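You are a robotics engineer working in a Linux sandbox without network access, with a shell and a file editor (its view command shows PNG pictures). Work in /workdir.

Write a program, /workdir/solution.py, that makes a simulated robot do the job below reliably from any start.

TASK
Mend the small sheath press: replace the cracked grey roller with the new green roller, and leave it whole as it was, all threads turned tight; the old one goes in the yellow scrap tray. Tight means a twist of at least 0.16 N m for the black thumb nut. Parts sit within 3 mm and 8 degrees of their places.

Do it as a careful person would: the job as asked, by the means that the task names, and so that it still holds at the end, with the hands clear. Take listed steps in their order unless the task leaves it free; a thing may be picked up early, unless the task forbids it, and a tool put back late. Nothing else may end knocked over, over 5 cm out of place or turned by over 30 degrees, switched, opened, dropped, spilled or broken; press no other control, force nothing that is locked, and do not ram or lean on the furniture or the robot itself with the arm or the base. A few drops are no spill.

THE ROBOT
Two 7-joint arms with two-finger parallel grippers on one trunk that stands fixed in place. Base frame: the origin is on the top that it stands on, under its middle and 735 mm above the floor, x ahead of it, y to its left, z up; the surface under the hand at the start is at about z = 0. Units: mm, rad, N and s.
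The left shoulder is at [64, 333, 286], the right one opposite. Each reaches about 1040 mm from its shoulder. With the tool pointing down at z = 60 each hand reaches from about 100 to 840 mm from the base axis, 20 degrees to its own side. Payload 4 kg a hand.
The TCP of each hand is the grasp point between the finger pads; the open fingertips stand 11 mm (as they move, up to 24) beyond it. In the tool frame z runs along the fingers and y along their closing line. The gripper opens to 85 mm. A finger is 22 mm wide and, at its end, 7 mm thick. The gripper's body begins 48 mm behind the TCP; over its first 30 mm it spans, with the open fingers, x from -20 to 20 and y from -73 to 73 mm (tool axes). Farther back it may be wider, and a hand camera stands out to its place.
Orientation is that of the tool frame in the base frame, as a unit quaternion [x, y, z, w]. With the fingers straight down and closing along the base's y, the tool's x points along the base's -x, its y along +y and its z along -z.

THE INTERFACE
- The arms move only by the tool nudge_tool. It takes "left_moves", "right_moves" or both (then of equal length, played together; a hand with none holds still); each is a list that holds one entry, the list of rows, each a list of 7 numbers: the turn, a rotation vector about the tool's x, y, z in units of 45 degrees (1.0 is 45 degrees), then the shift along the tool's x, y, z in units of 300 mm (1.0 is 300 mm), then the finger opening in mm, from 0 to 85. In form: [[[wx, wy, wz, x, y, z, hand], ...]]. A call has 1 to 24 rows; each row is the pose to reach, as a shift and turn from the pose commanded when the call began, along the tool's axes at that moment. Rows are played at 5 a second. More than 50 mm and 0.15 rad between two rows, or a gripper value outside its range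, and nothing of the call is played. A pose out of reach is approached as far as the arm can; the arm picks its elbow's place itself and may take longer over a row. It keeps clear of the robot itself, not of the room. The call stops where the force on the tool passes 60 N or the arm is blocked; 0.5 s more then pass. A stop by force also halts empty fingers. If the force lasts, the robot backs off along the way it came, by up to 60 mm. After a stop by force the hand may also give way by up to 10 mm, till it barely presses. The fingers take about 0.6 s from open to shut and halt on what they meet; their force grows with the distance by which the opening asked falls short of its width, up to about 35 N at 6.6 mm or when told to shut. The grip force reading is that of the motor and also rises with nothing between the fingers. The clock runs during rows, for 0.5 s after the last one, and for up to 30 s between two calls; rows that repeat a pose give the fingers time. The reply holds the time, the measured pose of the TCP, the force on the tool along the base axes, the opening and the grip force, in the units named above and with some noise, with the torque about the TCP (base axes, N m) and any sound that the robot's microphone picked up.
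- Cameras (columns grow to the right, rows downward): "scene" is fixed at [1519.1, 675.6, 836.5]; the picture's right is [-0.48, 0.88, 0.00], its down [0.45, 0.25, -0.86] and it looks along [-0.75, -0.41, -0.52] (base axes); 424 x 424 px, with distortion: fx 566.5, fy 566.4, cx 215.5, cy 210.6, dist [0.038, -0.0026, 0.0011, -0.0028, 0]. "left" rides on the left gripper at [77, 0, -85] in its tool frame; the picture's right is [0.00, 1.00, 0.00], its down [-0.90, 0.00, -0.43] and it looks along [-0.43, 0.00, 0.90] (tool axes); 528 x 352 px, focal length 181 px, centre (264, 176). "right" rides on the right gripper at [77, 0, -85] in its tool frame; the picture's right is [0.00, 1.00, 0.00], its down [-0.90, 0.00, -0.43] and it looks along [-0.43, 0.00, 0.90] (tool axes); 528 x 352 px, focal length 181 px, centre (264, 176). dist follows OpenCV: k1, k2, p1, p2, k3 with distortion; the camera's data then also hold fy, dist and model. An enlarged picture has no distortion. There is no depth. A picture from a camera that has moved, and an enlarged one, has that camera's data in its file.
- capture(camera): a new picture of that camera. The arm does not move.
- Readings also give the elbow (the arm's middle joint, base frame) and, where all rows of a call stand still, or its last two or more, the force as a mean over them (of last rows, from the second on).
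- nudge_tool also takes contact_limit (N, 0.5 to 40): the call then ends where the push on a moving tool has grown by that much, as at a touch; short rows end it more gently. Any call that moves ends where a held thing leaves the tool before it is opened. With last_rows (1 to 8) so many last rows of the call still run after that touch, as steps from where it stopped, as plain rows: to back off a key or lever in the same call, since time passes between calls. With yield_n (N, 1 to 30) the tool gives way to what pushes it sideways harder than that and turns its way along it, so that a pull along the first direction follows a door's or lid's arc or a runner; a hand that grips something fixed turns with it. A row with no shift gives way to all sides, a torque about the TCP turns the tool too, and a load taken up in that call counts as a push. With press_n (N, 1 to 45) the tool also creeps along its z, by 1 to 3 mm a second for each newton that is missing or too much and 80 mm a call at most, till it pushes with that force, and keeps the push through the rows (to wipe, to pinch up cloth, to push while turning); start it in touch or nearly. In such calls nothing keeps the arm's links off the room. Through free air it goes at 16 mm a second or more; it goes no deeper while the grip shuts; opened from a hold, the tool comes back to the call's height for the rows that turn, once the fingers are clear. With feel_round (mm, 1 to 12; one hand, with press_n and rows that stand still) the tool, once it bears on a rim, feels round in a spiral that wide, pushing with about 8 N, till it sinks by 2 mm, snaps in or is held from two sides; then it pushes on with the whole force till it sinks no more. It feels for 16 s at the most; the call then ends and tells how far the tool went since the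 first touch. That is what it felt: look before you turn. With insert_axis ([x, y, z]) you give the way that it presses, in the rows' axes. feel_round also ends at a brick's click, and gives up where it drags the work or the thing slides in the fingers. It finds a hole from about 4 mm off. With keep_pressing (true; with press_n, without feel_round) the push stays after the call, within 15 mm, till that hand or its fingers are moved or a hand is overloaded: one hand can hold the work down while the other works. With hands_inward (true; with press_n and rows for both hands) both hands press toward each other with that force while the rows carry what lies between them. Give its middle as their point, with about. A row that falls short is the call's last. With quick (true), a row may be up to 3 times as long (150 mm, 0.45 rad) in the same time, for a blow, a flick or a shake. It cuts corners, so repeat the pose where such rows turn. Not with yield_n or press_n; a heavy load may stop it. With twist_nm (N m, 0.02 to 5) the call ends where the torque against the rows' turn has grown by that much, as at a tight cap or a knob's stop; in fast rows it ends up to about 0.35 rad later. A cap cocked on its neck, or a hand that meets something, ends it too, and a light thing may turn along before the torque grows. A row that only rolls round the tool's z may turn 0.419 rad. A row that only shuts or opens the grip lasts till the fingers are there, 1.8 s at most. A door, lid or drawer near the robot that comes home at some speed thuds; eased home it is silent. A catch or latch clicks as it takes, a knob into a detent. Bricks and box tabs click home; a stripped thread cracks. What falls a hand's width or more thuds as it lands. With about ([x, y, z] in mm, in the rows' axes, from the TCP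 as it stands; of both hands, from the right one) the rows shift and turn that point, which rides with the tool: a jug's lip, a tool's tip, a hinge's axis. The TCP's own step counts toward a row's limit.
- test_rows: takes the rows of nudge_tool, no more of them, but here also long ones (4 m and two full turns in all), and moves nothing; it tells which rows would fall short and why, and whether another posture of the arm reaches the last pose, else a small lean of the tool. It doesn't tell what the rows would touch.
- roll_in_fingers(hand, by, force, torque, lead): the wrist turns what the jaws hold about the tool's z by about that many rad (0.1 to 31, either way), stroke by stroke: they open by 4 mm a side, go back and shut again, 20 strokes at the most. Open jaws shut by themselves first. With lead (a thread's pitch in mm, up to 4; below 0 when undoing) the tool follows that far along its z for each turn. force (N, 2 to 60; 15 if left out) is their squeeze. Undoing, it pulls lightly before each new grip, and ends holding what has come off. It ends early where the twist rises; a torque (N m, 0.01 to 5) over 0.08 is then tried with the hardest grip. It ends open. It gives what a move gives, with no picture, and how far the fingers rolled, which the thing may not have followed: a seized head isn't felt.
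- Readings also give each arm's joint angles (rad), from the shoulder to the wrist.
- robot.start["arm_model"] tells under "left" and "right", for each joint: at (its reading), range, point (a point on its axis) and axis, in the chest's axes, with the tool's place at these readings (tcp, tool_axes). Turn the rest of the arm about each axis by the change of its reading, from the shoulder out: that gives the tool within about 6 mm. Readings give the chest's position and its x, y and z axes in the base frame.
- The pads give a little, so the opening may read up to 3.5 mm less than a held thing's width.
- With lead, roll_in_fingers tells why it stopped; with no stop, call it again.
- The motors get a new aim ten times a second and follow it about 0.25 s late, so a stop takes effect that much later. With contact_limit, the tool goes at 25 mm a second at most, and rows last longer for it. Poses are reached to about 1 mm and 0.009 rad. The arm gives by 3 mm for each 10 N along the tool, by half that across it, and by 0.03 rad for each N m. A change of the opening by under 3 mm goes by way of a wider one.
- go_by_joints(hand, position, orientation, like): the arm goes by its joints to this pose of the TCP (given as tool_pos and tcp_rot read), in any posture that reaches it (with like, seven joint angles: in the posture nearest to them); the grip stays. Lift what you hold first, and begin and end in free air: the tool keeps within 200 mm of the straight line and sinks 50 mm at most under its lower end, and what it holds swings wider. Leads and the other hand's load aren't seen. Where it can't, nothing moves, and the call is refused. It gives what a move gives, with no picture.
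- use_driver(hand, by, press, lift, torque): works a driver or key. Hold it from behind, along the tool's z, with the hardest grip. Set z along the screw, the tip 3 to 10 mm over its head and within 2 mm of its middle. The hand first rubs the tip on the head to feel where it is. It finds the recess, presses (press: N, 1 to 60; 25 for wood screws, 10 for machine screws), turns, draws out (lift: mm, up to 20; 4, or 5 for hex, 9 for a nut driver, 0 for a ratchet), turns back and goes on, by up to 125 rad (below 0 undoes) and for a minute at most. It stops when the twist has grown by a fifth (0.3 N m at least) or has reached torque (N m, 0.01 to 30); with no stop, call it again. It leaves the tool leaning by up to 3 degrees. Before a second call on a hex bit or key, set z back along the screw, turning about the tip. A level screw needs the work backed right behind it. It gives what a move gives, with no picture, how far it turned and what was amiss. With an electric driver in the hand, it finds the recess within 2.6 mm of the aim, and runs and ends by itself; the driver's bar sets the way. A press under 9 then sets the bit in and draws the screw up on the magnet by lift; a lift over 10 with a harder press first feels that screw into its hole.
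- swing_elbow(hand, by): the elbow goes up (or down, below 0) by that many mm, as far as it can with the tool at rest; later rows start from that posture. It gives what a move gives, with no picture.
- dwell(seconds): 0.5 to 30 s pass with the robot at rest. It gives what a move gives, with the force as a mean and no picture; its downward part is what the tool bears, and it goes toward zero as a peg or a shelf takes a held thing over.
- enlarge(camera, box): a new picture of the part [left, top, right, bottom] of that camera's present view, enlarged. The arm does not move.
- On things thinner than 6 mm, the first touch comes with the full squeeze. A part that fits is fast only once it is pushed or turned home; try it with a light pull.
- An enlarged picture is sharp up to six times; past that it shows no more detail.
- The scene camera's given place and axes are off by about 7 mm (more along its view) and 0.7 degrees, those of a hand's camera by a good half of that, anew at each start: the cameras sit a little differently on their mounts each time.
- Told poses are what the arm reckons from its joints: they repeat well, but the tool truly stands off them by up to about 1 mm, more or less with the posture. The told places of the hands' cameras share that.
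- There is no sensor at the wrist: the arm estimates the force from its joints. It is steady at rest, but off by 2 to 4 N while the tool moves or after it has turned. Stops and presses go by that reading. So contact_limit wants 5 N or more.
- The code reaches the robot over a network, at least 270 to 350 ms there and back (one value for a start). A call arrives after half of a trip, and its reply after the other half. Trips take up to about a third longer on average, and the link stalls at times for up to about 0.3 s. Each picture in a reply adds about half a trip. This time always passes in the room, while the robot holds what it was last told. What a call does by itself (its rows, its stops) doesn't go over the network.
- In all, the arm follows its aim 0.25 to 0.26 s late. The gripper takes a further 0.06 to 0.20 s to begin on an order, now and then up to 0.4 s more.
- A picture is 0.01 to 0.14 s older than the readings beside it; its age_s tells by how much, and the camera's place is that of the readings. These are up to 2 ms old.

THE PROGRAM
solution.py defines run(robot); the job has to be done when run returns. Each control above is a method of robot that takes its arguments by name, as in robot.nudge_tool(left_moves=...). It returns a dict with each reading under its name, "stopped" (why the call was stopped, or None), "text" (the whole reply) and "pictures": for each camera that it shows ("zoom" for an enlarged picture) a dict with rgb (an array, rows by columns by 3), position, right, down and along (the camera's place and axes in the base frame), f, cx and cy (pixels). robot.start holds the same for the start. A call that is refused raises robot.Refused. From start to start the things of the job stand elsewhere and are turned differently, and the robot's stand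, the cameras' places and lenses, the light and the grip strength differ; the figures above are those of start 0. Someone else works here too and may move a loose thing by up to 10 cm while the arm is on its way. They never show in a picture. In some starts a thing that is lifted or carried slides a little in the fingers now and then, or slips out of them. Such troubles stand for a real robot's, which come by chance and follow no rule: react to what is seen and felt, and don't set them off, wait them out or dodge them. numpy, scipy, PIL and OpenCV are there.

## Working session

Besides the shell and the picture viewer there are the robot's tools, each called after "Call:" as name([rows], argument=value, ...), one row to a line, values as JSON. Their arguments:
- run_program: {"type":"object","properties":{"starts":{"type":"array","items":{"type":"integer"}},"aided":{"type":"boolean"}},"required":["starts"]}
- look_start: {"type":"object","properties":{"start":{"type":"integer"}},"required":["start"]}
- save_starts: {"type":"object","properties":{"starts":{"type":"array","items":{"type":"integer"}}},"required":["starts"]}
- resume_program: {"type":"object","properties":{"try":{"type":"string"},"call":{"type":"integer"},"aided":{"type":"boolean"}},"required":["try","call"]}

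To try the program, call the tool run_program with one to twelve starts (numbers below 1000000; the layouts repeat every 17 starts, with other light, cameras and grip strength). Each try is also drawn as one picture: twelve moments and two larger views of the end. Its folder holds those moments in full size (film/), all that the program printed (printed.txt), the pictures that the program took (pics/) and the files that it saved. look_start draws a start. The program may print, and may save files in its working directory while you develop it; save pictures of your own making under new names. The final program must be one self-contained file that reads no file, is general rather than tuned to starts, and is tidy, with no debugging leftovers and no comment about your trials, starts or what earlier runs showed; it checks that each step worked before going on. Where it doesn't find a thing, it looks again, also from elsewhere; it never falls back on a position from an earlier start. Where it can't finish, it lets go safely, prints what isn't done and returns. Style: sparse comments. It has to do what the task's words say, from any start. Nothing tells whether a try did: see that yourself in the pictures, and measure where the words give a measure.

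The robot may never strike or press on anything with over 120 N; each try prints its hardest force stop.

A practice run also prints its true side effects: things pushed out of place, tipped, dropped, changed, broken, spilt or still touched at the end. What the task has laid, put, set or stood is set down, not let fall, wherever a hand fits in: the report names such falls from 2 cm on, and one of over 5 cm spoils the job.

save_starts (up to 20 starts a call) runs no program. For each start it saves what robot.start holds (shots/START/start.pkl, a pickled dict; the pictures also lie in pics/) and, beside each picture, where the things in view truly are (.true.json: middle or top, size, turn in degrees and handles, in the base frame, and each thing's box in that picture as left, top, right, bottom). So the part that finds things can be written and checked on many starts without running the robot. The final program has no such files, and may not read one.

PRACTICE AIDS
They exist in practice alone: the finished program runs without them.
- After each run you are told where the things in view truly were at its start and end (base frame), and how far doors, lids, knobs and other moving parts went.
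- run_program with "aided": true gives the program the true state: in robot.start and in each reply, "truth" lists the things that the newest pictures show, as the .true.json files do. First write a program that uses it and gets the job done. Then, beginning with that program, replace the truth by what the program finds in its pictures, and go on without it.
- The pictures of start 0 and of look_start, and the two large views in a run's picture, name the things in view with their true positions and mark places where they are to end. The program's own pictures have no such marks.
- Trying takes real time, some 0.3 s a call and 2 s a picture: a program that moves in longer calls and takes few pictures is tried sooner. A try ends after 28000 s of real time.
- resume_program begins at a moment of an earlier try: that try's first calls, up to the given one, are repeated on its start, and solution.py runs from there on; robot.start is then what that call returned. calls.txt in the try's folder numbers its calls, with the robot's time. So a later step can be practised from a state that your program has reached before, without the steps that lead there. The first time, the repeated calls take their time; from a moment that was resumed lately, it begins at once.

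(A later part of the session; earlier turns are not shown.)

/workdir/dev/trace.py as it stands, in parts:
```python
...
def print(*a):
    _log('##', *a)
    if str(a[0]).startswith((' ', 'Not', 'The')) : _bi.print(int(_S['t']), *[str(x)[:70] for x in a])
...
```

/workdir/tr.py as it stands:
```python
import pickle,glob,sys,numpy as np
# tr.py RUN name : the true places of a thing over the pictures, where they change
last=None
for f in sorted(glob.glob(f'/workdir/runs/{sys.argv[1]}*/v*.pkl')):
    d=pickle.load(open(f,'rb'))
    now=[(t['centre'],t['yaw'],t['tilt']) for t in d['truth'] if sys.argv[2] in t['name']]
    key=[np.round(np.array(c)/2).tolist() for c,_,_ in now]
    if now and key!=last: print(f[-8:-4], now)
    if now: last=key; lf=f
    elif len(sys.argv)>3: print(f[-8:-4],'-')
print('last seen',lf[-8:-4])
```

```bash
cd /workdir; python3 tr.py 019_start7 block | cut -c1-200 | tail -32; grep -a -E 'survey|##' runs/019_start7/log.txt | awk '$1>640' | sed 's/   */ /g; s/\[ /[/g; s/ \]/]/g' | cut -c1-190 | grep -v 'looking' | head -70
```

```text
0105 [([658.0, 180.0, 138.0], 180.0, 4), ([502.0, 179.0, 167.0], 180.0, 1)]
0107 [([657.0, 180.0, 138.0], 180.0, 4), ([485.0, 329.0, 93.0], -180.0, 1)]
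0109 [([657.0, 180.0, 138.0], 180.0, 4), ([485.0, 329.0, 53.0], -180.0, 1)]
0115 [([657.0, 180.0, 138.0], 180.0, 4), ([485.0, 328.0, 33.0], 180.0, 0)]
0122 [([657.0, 180.0, 167.0], -180.0, 3), ([485.0, 328.0, 33.0], 180.0, 0)]
0124 [([650.0, 284.0, 92.0], -135.0, 2), ([485.0, 328.0, 33.0], 180.0, 0)]
0126 [([650.0, 284.0, 53.0], -135.0, 2), ([485.0, 328.0, 33.0], 180.0, 0)]
0132 [([650.0, 284.0, 33.0], -134.0, 0), ([485.0, 328.0, 33.0], 180.0, 0)]
0183 [([650.0, 284.0, 33.0], -134.0, 0), ([485.0, 328.0, 68.0], 180.0, 0)]
0185 [([650.0, 284.0, 33.0], -134.0, 0), ([504.0, 178.0, 166.0], -180.0, 8)]
0186 [([650.0, 284.0, 33.0], -134.0, 0), ([504.0, 178.0, 167.0], -180.0, 8)]
0199 [([650.0, 284.0, 33.0], -134.0, 0), ([502.0, 180.0, 138.0], 180.0, 6)]
0208 [([650.0, 284.0, 68.0], -134.0, 0), ([502.0, 180.0, 138.0], 180.0, 6)]
0210 [([656.0, 178.0, 167.0], -180.0, 7), ([502.0, 180.0, 138.0], 180.0, 6)]
0223 [([658.0, 180.0, 138.0], 180.0, 6), ([502.0, 180.0, 138.0], -180.0, 6)]
0225 [([661.0, 178.0, 140.0], 180.0, 12), ([500.0, 180.0, 140.0], -180.0, 11)]
0227 [([661.0, 179.0, 140.0], 180.0, 12), ([499.0, 179.0, 140.0], -180.0, 12)]
0238 [([661.0, 179.0, 166.0], 180.0, 12), ([499.0, 179.0, 140.0], -180.0, 12)]
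0240 [([656.0, 178.0, 167.0], 180.0, 7), ([499.0, 179.0, 140.0], 180.0, 12)]
0241 [([656.0, 179.0, 168.0], 180.0, 7), ([499.0, 179.0, 140.0], -180.0, 12)]
0254 [([658.0, 178.0, 138.0], 180.0, 1), ([499.0, 178.0, 140.0], 180.0, 12)]
0263 [([661.0, 178.0, 140.0], 180.0, 12), ([499.0, 178.0, 140.0], 180.0, 12)]
0317 [([661.0, 178.0, 140.0], -180.0, 11), ([499.0, 178.0, 166.0], 180.0, 12)]
0319 [([661.0, 179.0, 140.0], -180.0, 11), ([505.0, 179.0, 168.0], 180.0, 8)]
0332 [([661.0, 178.0, 140.0], 180.0, 13), ([502.0, 180.0, 139.0], -180.0, 6)]
0341 [([660.0, 179.0, 166.0], 180.0, 12), ([502.0, 180.0, 139.0], -180.0, 6)]
0343 [([656.0, 178.0, 168.0], -180.0, 7), ([502.0, 180.0, 139.0], -180.0, 6)]
0356 [([658.0, 180.0, 138.0], -180.0, 6), ([502.0, 180.0, 138.0], -180.0, 6)]
0441 [([657.0, 180.0, 138.0], -180.0, 4), ([502.0, 180.0, 138.0], -180.0, 4)]
0457 [([658.0, 180.0, 138.0], -180.0, 4), ([502.0, 180.0, 138.0], 180.0, 4)]
0473 [([657.0, 179.0, 138.0], -180.0, 3), ([502.0, 179.0, 138.0], 180.0, 3)]
last seen 0538
 645.1 ## scrapping the grey roller
 676.1 ## fitting the green roller
 716.4 survey 176 green roller True [0.86] [578.8 177.5 107.3 -0.1 0. 0.3] true [580.0, 178.0, 108.0] 0.0 tilt 3 (0) err [-1.2 -0.5 -0.7] 1.4
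 716.4 ## fitting the near block
 755.1 survey 201 near block True [0.88, 0.61] [501.8 177.6 117. 0.3 0.1 -6.3] true [502.0, 180.0, 138.0] 180.0 tilt 6 (6) err [-0.2 -0.1 0.] 0.8
 755.1 ## fitting the far block
 793.8 survey 225 far block True [0.65, 0.43, 0.35] [657.8 177.7 118.6 0.3 -1. -6.8] true [661.0, 178.0, 140.0] 180.0 tilt 12 (7) err [-3.6 2.2 -0.3] 9.0
 793.8 ## fitting the far block
 812.4 survey 231 far block True [0.83, 0.49] [656. 178.8 119.4 179.4 -11.9 -0.2] true [661.0, 179.0, 140.0] 180.0 tilt 12 (12) err [-0.6 -0.3 0.2] 0.8
 851.3 survey 256 far block True [0.87, 0.48] [657.2 178. 117.2 0.2 -1.1 0.5] true [658.0, 178.0, 138.0] 180.0 tilt 1 (1) err [-1.2 -0.2 0.3] 0.7
 851.3 ## fitting the top bar
 889.5 survey 281 top bar True [0.71] [578.8 178.8 171.3 -0.4 0.2 -1.8] true [579.0, 179.0, 172.0] 180.0 tilt 0 (2) err [-0.2 -0.2 -0.7] 8.7
 907.5 survey 286 near block True [0.78, 0.77, 0.51] [502.7 177.9 119.4 -179.8 11.9 -1.] true [499.0, 178.0, 140.0] -180.0 tilt 12 (12) err [-0.7 -0.5 0.1] 8.3
 925.0 survey 291 far block True [0.76, 0.6, 0.5] [655.6 178. 119.1 0.1 12.3 1.1] true [661.0, 178.0, 140.0] -180.0 tilt 12 (12) err [-0.9 -0.4 -0.1] 7.9
 925.0 ## taking off the top bar
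 960.2 ## fitting the near block
 994.6 survey 334 near block True [0.81, 0.43] [501. 177.7 117.8 1.2 0.1 -6.3] true [502.0, 180.0, 139.0] -180.0 tilt 6 (6) err [-1.1 0.1 -0.2] 0.9
 994.6 ## fitting the far block
 1029.8 survey 358 far block True [0.88, 0.28] [656.9 178.1 117.5 0. -0.1 -4.5] true [658.0, 180.0, 138.0] -180.0 tilt 6 (5) err [-1.2 -0.3 0.7] 0.9
 1029.8 ## fitting the top bar
 1066.0 survey 382 top bar True [0.89] [579.5 179. 169. -0.1 0.3 -6.3] true [580.0, 179.0, 169.0] -180.0 tilt 6 (6) err [-0.5 0. 0.] 2.1
 1077.3 survey 387 near block True [0.86, 0.68] [501.5 178.3 117.7 0.8 -0.3 -4.6] true [502.0, 180.0, 138.0] -180.0 tilt 6 (5) err [-0.7 0.1 0.9] 0.7
 1092.2 survey 393 far block True [0.85, 0.58] [656.8 178.2 117.3 0.2 0. -4.5] true [658.0, 180.0, 138.0] 180.0 tilt 6 (5) err [-1.2 -0.1 0.4] 0.7
 1092.2 ## fitting the near nut
 1137.2 survey 418 near nut True [0.86, 0.34] [464.1 178.5 189.5 27.8 0.3 0.] true [465.0, 178.0, 189.0] -73.0 tilt 0 (0) err [-0.9 0.5 0.5] 0.8
 1137.2 ## fitting the far nut
 1181.7 survey 443 far nut True [0.86, 0.21] [694.6 178.3 189.6 37.3 0.2 0.] true [695.0, 178.0, 189.0] 27.0 tilt 0 (0) err [-0.4 0.3 0.6] 0.8
 1181.7 ## running down the near nut
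 1359.8 survey 459 near nut True [0.83] [464.3 178.6 182.6 -152.2 -0.1 -0.] true [465.0, 178.0, 182.0] 66.0 tilt 0 (0) err [-0.7 0.6 0.6] 0.6
 1359.8 ## running down the far nut
 1542.8 survey 475 far nut True [0.8] [694.2 178.4 182. 97.4 -0. -0.] true [695.0, 178.0, 182.0] 150.0 tilt 0 (0) err [-0.8 0.4 -0.] 0.6
 1542.8 ## tightening the near nut
 1576.7 survey 488 near nut True [0.88, 0.46] [464.4 178.7 182.3 -112.2 0.3 0.] true [465.0, 179.0, 182.0] 39.0 tilt 0 (0) err [-0.6 -0.3 0.3] 0.7
 1576.7 ## tightening the far nut
 1608.5 survey 501 far nut True [0.81, 0.21] [694.2 178.3 182.1 97.4 0.3 -0.] true [695.0, 178.0, 182.0] 142.0 tilt 0 (0) err [-0.8 0.3 0.1] 0.5
 1616.6 survey 505 near nut True [0.87, 0.46] [464.5 178.6 182.3 -132.2 0.1 -0.] true [465.0, 179.0, 182.0] 39.0 tilt 0 (0) err [-0.5 -0.4 0.3] 0.5
 1624.7 survey 509 far nut True [0.82, 0.32] [694.3 178.2 181.9 77.4 0.2 0.] true [695.0, 178.0, 182.0] 142.0 tilt 0 (0) err [-0.7 0.2 -0.1] 0.5
 1632.7 survey 513 top bar True [0.89] [578.8 179.1 168.2 -0.1 0.1 -4.2] true [579.0, 179.0, 168.0] 180.0 tilt 2 (4) err [-0.2 0.1 0.2] 1.4
 1648.3 survey 519 near block True [0.88, 0.62] [501.4 178.5 117.2 0.4 -0.4 -2.7] true [502.0, 179.0, 138.0] -180.0 tilt 2 (3) err [-0.8 0.5 0.4] 0.7
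 1663.3 survey 525 far block True [0.86, 0.68] [656.6 178.6 117.6 0.9 0.2 -2.4] true [657.0, 179.0, 138.0] 180.0 tilt 2 (2) err [-0.3 0.5 0.8] 0.8
 1673.0 survey 530 green roller True [0.83, 0.82] [579. 177.5 107.4 -0. 0.2 0.3] true [580.0, 178.0, 108.0] 0.0 tilt 7 (0) err [-1. -0.5 -0.6] 1.5
 1682.1 survey 534 scrap tray True [0.69, 0.68, 0.53] [264.2 166.7 11.3 -0.1 0.2 1.1] true [265.0, 168.0, 27.0] -180.0 tilt 0 (1) err [-0.8 -1.6 -0.7] 9.5
 1699.1 survey 538 grey roller True [0.85] [265.1 169.3 35.8 89.9 0. 0.1] true [266.0, 169.0, 36.0] -90.0 tilt 6 (0) err [-0.9 0.3 -0.2] 1.4
 1702.3 ## The press is mended.
```

```bash
cd /workdir; W=170 ./lg 019_start7 772 794; sed -n 1,3p runs/019_start7/calls.txt | cut -c1-200; sed -n 218,226p runs/019_start7/calls.txt | cut -c1-120; cat mkresume.py
```

```text
 773.7 209 nudge 11 [653. 178.4 185.3 -0.1 -6.9 -0.1] F [-0.3, 1.3, -1.7] w 32.0 
 773.7 hold 210 far block 0.94 [-0.6 0. -39.6 0. -0.8 0.1] true [656.0, 178.0, 167.0] -180.0 tilt 7 (8) err [-1.5 0.3 -0.4]
 773.7 seat 211 [0.6 0.1 -0.1]
 776.2 212 nudge 1 [653.9 178.6 184.6 0. -6.9 -0.1] F [-0.1, -0.7, -2.5] w 32.0 
 777.3 213 nudge 1 [654. 178.3 181.6 -0.5 -7.6 -0.1] F [-0.3, -0.3, -0.3] w 32.0 
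 778.4 214 nudge 1 [653.8 178.4 177.3 0. -7.1 -0.1] F [-2.5, 0.0, -1.4] w 32.0 
 779.5 215 nudge 1 [653.6 179.3 173.2 0. -7.2 -0.1] F [0.0, 0.9, -1.1] w 32.0 
 781.3 216 nudge 5 {'cl': 9} [653.5 178.1 160.9 0. -7.1 -0.1] F [-1.5, 1.4, 0.9] w 32.0 
 782.6 217 nudge 2 {'cl': 9} [653.9 177.8 158.6 -0.1 -6.9 -0.1] F [-1.7, -0.1, 0.4] w 32.0 
 783.9 218 nudge 2 {'cl': 9} [658.3 177.9 157.2 -0.1 0.9 -0.2] F [-2.5, 0.9, -1.9] w 32.0 
 785.1 219 nudge 1 [659.9 177.7 155.9 -0.1 0.9 -0.2] F [-0.6, 0.3, 0.5] w 44.5 
 787.0 220 nudge 5 {'cl': 15} [659.8 177.9 181.2 -0.1 0.8 -0.2] F [0.6, -0.5, -2.3] w 44.5 
 788.0 221 nudge 1 [659.2 178. 216.4 -0.1 0.8 -0.2] F [1.2, -1.7, -2.0] w 44.5 
 788.0 ## looking for the far block
 789.9 222 nudge 2 [657.4 177.6 269.3 -0.1 -0.1 0.1] F [0.2, -2.7, -3.0] w 85.3 
 793.8 224 nudge 12 [657.4 237.4 269.3 90. 0.1 -0.2] F [1.6, -2.9, -3.7] w 85.3 
 793.8 survey 225 far block True [0.65, 0.43, 0.35] [657.8 177.7 118.6 0.3 -1. -6.8] true [661.0, 178.0, 140.0] 180.0 tilt 12 (7) err [-3.6 2.2 -0.3] 9.0
 793.8 ## fitting the far block
 793.8 plan [0. 0. 0.] [0. 0. 38.2 0. 0. -0.] (np.float64(31.8), 16) 0.0
1 3.2 s nudge_tool
2 11.7 s go_by_joints
3 13.2 s nudge_tool
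218 783.9 s nudge_tool
219 785.1 s nudge_tool
220 787.0 s nudge_tool
221 788.0 s nudge_tool
222 789.9 s nudge_tool
223 790.3 s enlarge
224 793.8 s nudge_tool
225 794.1 s enlarge
226 806.5 s nudge_tool
# mkresume.py RUN PKL STEP  -> dev/resume.py
import sys,pickle,glob,numpy as np
run,k,step=sys.argv[1],int(sys.argv[2]),sys.argv[3]
d=pickle.load(open(glob.glob(f'/workdir/runs/{run}*/v{k:04d}.pkl')[0],'rb'))
am=pickle.load(open(sorted(glob.glob('/workdir/shots/*/start.pkl'))[0],'rb'))['arm_model']
L=lambda a: None if a is None else np.array(a).tolist()
import json
am=json.loads(json.dumps(am,default=L))
open('/workdir/dev/resume.py','w').write(f'''
_D={dict(mount=L(d['mount']),white=L(d['white']),press=L(d['press']),parts={n:L(p) for n,p in d['parts'].items()})!r}
_AM={am!r}
def _ready(self):
    self.robot.start.setdefault('arm_model',_AM)
    self.arm=Arm(self.robot,'left',self.robot.start)
    View.mount=np.array(_D['mount']); View.white=np.array(_D['white'])
    self.press=Thing(PRESS,np.array(_D['press']))
    self.facing=(self.press.pose@DOWN)[:3,:3]
    for p in self.parts:
        if _D['parts'].get(p.name) is not None: p.pose=np.array(_D['parts'][p.name])
Cell.get_ready=_ready
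_steps=Repair.steps
Repair.steps=lambda s: itertools.dropwhile(lambda e: e[0]!={step!r}, _steps(s))
''')
```

```bash
cd /workdir; cat > solution.py <<'E'
import numpy as np, pickle, cv2
def run(robot):
    f=open('log.txt','w'); last=None; t=0
    for i in range(60):
        r=robot.enlarge(camera='left',box=[220,150,308,209] if i%2 else [0,0,528,352])
        now=[(x['name'][:5],x['centre'],x['yaw'],x['tilt']) for x in r.get('truth') or [] if 'centre' in x and any(s in x['name'] for s in ('brass','green')) and 'goal' not in x['name']]
        print(i,now,file=f,flush=True)
        cv2.imwrite(f'p{i:02d}.png',r['pictures']['zoom']['rgb'][...,::-1])
        if i>20: robot.dwell(seconds=3)
E
```

```text
(no output)
```

Call:
resume_program(try="019_start7", call=222, aided=true)

```text
start 7: the program ran to its end; ended at 973 s after 99 calls; force stops 0; side effects: none; picture: runs/020_start7/film.png
truly, at the start (base frame, mm): green roller middle [797.0, 275.0, 32.0], turned 42.0 degrees; brass bearing block middle [658.0, 179.0, 138.0], turned 180.0 degrees; red rubber spring middle [657.0, 180.0, 153.0], turned 180.0 degrees; brass bearing block middle [502.0, 179.0, 138.0], turned -180.0 degrees; red rubber spring middle [502.0, 180.0, 153.0], turned 180.0 degrees; top bar middle [579.0, 179.0, 168.0], turned 180.0 degrees; black thumb nut middle [695.0, 179.0, 182.0], turned -180.0 degrees; black thumb nut middle [465.0, 179.0, 182.0], turned -180.0 degrees; cracked grey roller middle [580.0, 178.0, 108.0], turned 180.0 degrees; mangle scrap top [265.0, 169.0, 16.0], turned -180.0 degrees; yellow scrap tray middle [265.0, 168.0, 27.0], turned -180.0 degrees
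truly, at the end (base frame, mm): green roller middle [581.0, 178.0, 108.0], turned 0.0 degrees; brass bearing block middle [661.0, 178.0, 140.0], turned -180.0 degrees; red rubber spring middle [665.0, 178.0, 155.0], turned 169.0 degrees; brass bearing block middle [499.0, 179.0, 140.0], turned -180.0 degrees; red rubber spring middle [495.0, 179.0, 154.0], turned -131.0 degrees; top bar middle [664.0, 333.0, 17.0], turned -180.0 degrees; black thumb nut middle [440.0, 329.0, 20.0], turned 141.0 degrees; black thumb nut middle [396.0, 329.0, 20.0], turned 39.0 degrees; cracked grey roller middle [266.0, 169.0, 36.0], turned -90.0 degrees; mangle scrap top [265.0, 168.0, 16.0], turned -180.0 degrees; small sheath press crank middle [567.0, 177.0, 67.0], turned to 404.0 degrees (shut 0.0, open 360.0); small sheath press middle [580.0, 191.0, 98.0], turned -180.0 degrees; repair work board middle [565.0, 211.0, 17.0], turned -180.0 degrees; sheath press leaflet middle [611.0, -114.0, 133.0], turned 177.0 degrees
truly, parts that move: small sheath press crank turns from 0 (shut) to 360 (open) degrees: 20.3 at the start, 20.3 to 406.6 on the way, 404 at the end
```

```bash
cd /workdir; cut -c1-170 runs/020_start7/log.txt | sed "s/\.0//g; s/'//g" | head -62
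```

```text
0 [(green, [580, 178, 108], 0, 1), (brass, [658, 180, 138], 180, 6), (brass, [502, 180, 138], -180, 6)]
1 [(green, [580, 178, 108], 0, 1), (brass, [658, 180, 138], -180, 6), (brass, [503, 180, 138], 180, 6)]
2 [(green, [580, 178, 108], 0, 2), (brass, [658, 177, 139], -180, 4), (brass, [502, 180, 138], -180, 6)]
3 [(green, [580, 178, 108], 0, 2), (brass, [661, 178, 140], -180, 13), (brass, [500, 180, 140], -179, 11)]
4 [(green, [580, 178, 108], 0, 2), (brass, [661, 178, 140], -180, 12), (brass, [500, 180, 140], -180, 12)]
5 [(green, [580, 178, 108], 0, 2), (brass, [661, 178, 140], 180, 12), (brass, [500, 180, 140], -180, 11)]
6 [(green, [580, 178, 108], 0, 3), (brass, [661, 178, 140], 180, 12), (brass, [500, 180, 140], -180, 11)]
7 [(green, [580, 178, 108], 0, 3), (brass, [661, 178, 140], 180, 12), (brass, [500, 180, 140], -180, 11)]
8 [(green, [580, 178, 108], 0, 4), (brass, [661, 178, 140], 180, 12), (brass, [500, 180, 140], -179, 11)]
9 [(green, [580, 178, 108], 0, 4), (brass, [661, 178, 140], 180, 12), (brass, [500, 180, 140], -180, 11)]
10 [(green, [580, 178, 108], 0, 4), (brass, [661, 178, 140], 180, 12), (brass, [499, 180, 140], -180, 11)]
11 [(green, [580, 178, 108], 0, 4), (brass, [661, 178, 140], 180, 12), (brass, [500, 180, 140], -179, 11)]
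12 [(green, [580, 178, 108], 0, 5), (brass, [661, 178, 140], 180, 12), (brass, [500, 180, 140], -180, 11)]
13 [(green, [580, 178, 108], 0, 5), (brass, [661, 178, 140], 180, 12), (brass, [499, 180, 140], -180, 11)]
14 [(green, [580, 178, 108], 0, 5), (brass, [661, 178, 140], 180, 12), (brass, [499, 180, 140], -180, 11)]
15 [(green, [581, 178, 108], 0, 6), (brass, [661, 178, 140], 180, 12), (brass, [499, 180, 140], -180, 11)]
16 [(green, [581, 178, 108], 0, 6), (brass, [661, 178, 140], 180, 12), (brass, [499, 180, 140], -180, 11)]
17 [(green, [581, 178, 108], 0, 7), (brass, [661, 178, 140], 180, 12), (brass, [499, 179, 140], -180, 11)]
18 [(green, [581, 178, 108], 0, 8), (brass, [661, 178, 140], 180, 12), (brass, [499, 179, 140], -180, 11)]
19 [(green, [581, 178, 108], 0, 8), (brass, [661, 178, 140], 180, 12), (brass, [499, 179, 140], -180, 12)]
20 [(green, [581, 178, 108], 0, 8), (brass, [661, 178, 140], 180, 12), (brass, [499, 179, 140], -180, 12)]
21 [(green, [581, 178, 108], 0, 9), (brass, [661, 178, 140], 180, 12), (brass, [499, 179, 140], -180, 12)]
22 [(green, [581, 178, 108], 0, 9), (brass, [661, 178, 140], -180, 12), (brass, [499, 179, 140], -180, 12)]
23 [(green, [581, 178, 108], 0, 9), (brass, [661, 178, 140], -180, 12), (brass, [499, 179, 140], -180, 12)]
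24 [(green, [581, 178, 108], 0, 9), (brass, [661, 178, 140], -180, 12), (brass, [499, 179, 140], -180, 12)]
25 [(green, [581, 178, 108], 0, 9), (brass, [661, 178, 140], -180, 12), (brass, [499, 179, 140], -180, 12)]
26 [(green, [581, 178, 108], 0, 9), (brass, [661, 178, 140], -180, 12), (brass, [499, 179, 140], -180, 12)]
27 [(green, [581, 178, 108], 0, 9), (brass, [661, 178, 140], -180, 12), (brass, [499, 179, 140], -180, 12)]
28 [(green, [581, 178, 108], 0, 9), (brass, [661, 178, 140], -180, 12), (brass, [499, 179, 140], -180, 12)]
29 [(green, [581, 178, 108], 0, 9), (brass, [661, 178, 140], -180, 12), (brass, [499, 179, 140], -180, 12)]
30 [(green, [581, 178, 108], 0, 9), (brass, [661, 178, 140], -180, 12), (brass, [499, 179, 140], -180, 12)]
31 [(green, [581, 178, 108], 0, 9), (brass, [661, 178, 140], -180, 12), (brass, [499, 179, 140], -180, 12)]
32 [(green, [581, 178, 108], 0, 9), (brass, [661, 178, 140], -180, 12), (brass, [499, 179, 140], -180, 12)]
33 [(green, [581, 178, 108], 0, 9), (brass, [661, 178, 140], -180, 12), (brass, [499, 179, 140], -180, 12)]
34 [(green, [581, 178, 108], 0, 9), (brass, [661, 178, 140], -180, 12), (brass, [499, 179, 140], -180, 12)]
35 [(green, [581, 178, 108], 0, 9), (brass, [661, 178, 140], -180, 12), (brass, [499, 179, 140], -180, 12)]
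36 [(green, [581, 178, 108], 0, 9), (brass, [661, 178, 140], -180, 12), (brass, [499, 179, 140], -180, 12)]
37 [(green, [581, 178, 108], 0, 9), (brass, [661, 178, 140], -180, 12), (brass, [499, 179, 140], -180, 12)]
38 [(green, [581, 178, 108], 0, 9), (brass, [661, 178, 140], -180, 12), (brass, [499, 179, 140], -180, 12)]
39 [(green, [581, 178, 108], 0, 9), (brass, [661, 178, 140], -180, 12), (brass, [499, 179, 140], -180, 12)]
40 [(green, [581, 178, 108], 0, 9), (brass, [661, 178, 140], -180, 12), (brass, [499, 179, 140], -180, 12)]
41 [(green, [581, 178, 108], 0, 9), (brass, [661, 178, 140], -180, 12), (brass, [499, 179, 140], -180, 12)]
42 [(green, [581, 178, 108], 0, 9), (brass, [661, 178, 140], -180, 12), (brass, [499, 179, 140], -180, 12)]
43 [(green, [581, 178, 108], 0, 9), (brass, [661, 178, 140], -180, 12), (brass, [499, 179, 140], -180, 12)]
44 [(green, [581, 178, 108], 0, 9), (brass, [661, 178, 140], -180, 12), (brass, [499, 179, 140], -180, 12)]
45 [(green, [581, 178, 108], 0, 9), (brass, [661, 178, 140], -180, 12), (brass, [499, 179, 140], -180, 12)]
46 [(green, [581, 178, 108], 0, 9), (brass, [661, 178, 140], -180, 12), (brass, [499, 179, 140], -180, 12)]
47 [(green, [581, 178, 108], 0, 9), (brass, [661, 178, 140], -180, 12), (brass, [499, 179, 140], -180, 12)]
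48 [(green, [581, 178, 108], 0, 9), (brass, [661, 178, 140], -180, 12), (brass, [499, 179, 140], -180, 12)]
49 [(green, [581, 178, 108], 0, 9), (brass, [661, 178, 140], -180, 12), (brass, [499, 179, 140], -180, 12)]
50 [(green, [581, 178, 108], 0, 9), (brass, [661, 178, 140], -180, 12), (brass, [499, 179, 140], -180, 12)]
51 [(green, [581, 178, 108], 0, 9), (brass, [661, 178, 140], -180, 12), (brass, [499, 179, 140], -180, 12)]
52 [(green, [581, 178, 108], 0, 9), (brass, [661, 178, 140], -180, 12), (brass, [499, 179, 140], -180, 12)]
53 [(green, [581, 178, 108], 0, 9), (brass, [661, 178, 140], -180, 12), (brass, [499, 179, 140], -180, 12)]
54 [(green, [581, 178, 108], 0, 9), (brass, [661, 178, 140], -180, 12), (brass, [499, 179, 140], -180, 12)]
55 [(green, [581, 178, 108], 0, 9), (brass, [661, 178, 140], -180, 12), (brass, [499, 179, 140], -180, 12)]
56 [(green, [581, 178, 108], 0, 9), (brass, [661, 178, 140], -180, 12), (brass, [499, 179, 140], -180, 12)]
57 [(green, [581, 178, 108], 0, 9), (brass, [661, 178, 140], -180, 12), (brass, [499, 179, 140], -180, 12)]
58 [(green, [581, 178, 108], 0, 9), (brass, [661, 178, 140], -180, 12), (brass, [499, 179, 140], -180, 12)]
59 [(green, [581, 178, 108], 0, 9), (brass, [661, 178, 140], -180, 12), (brass, [499, 179, 140], -180, 12)]
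```

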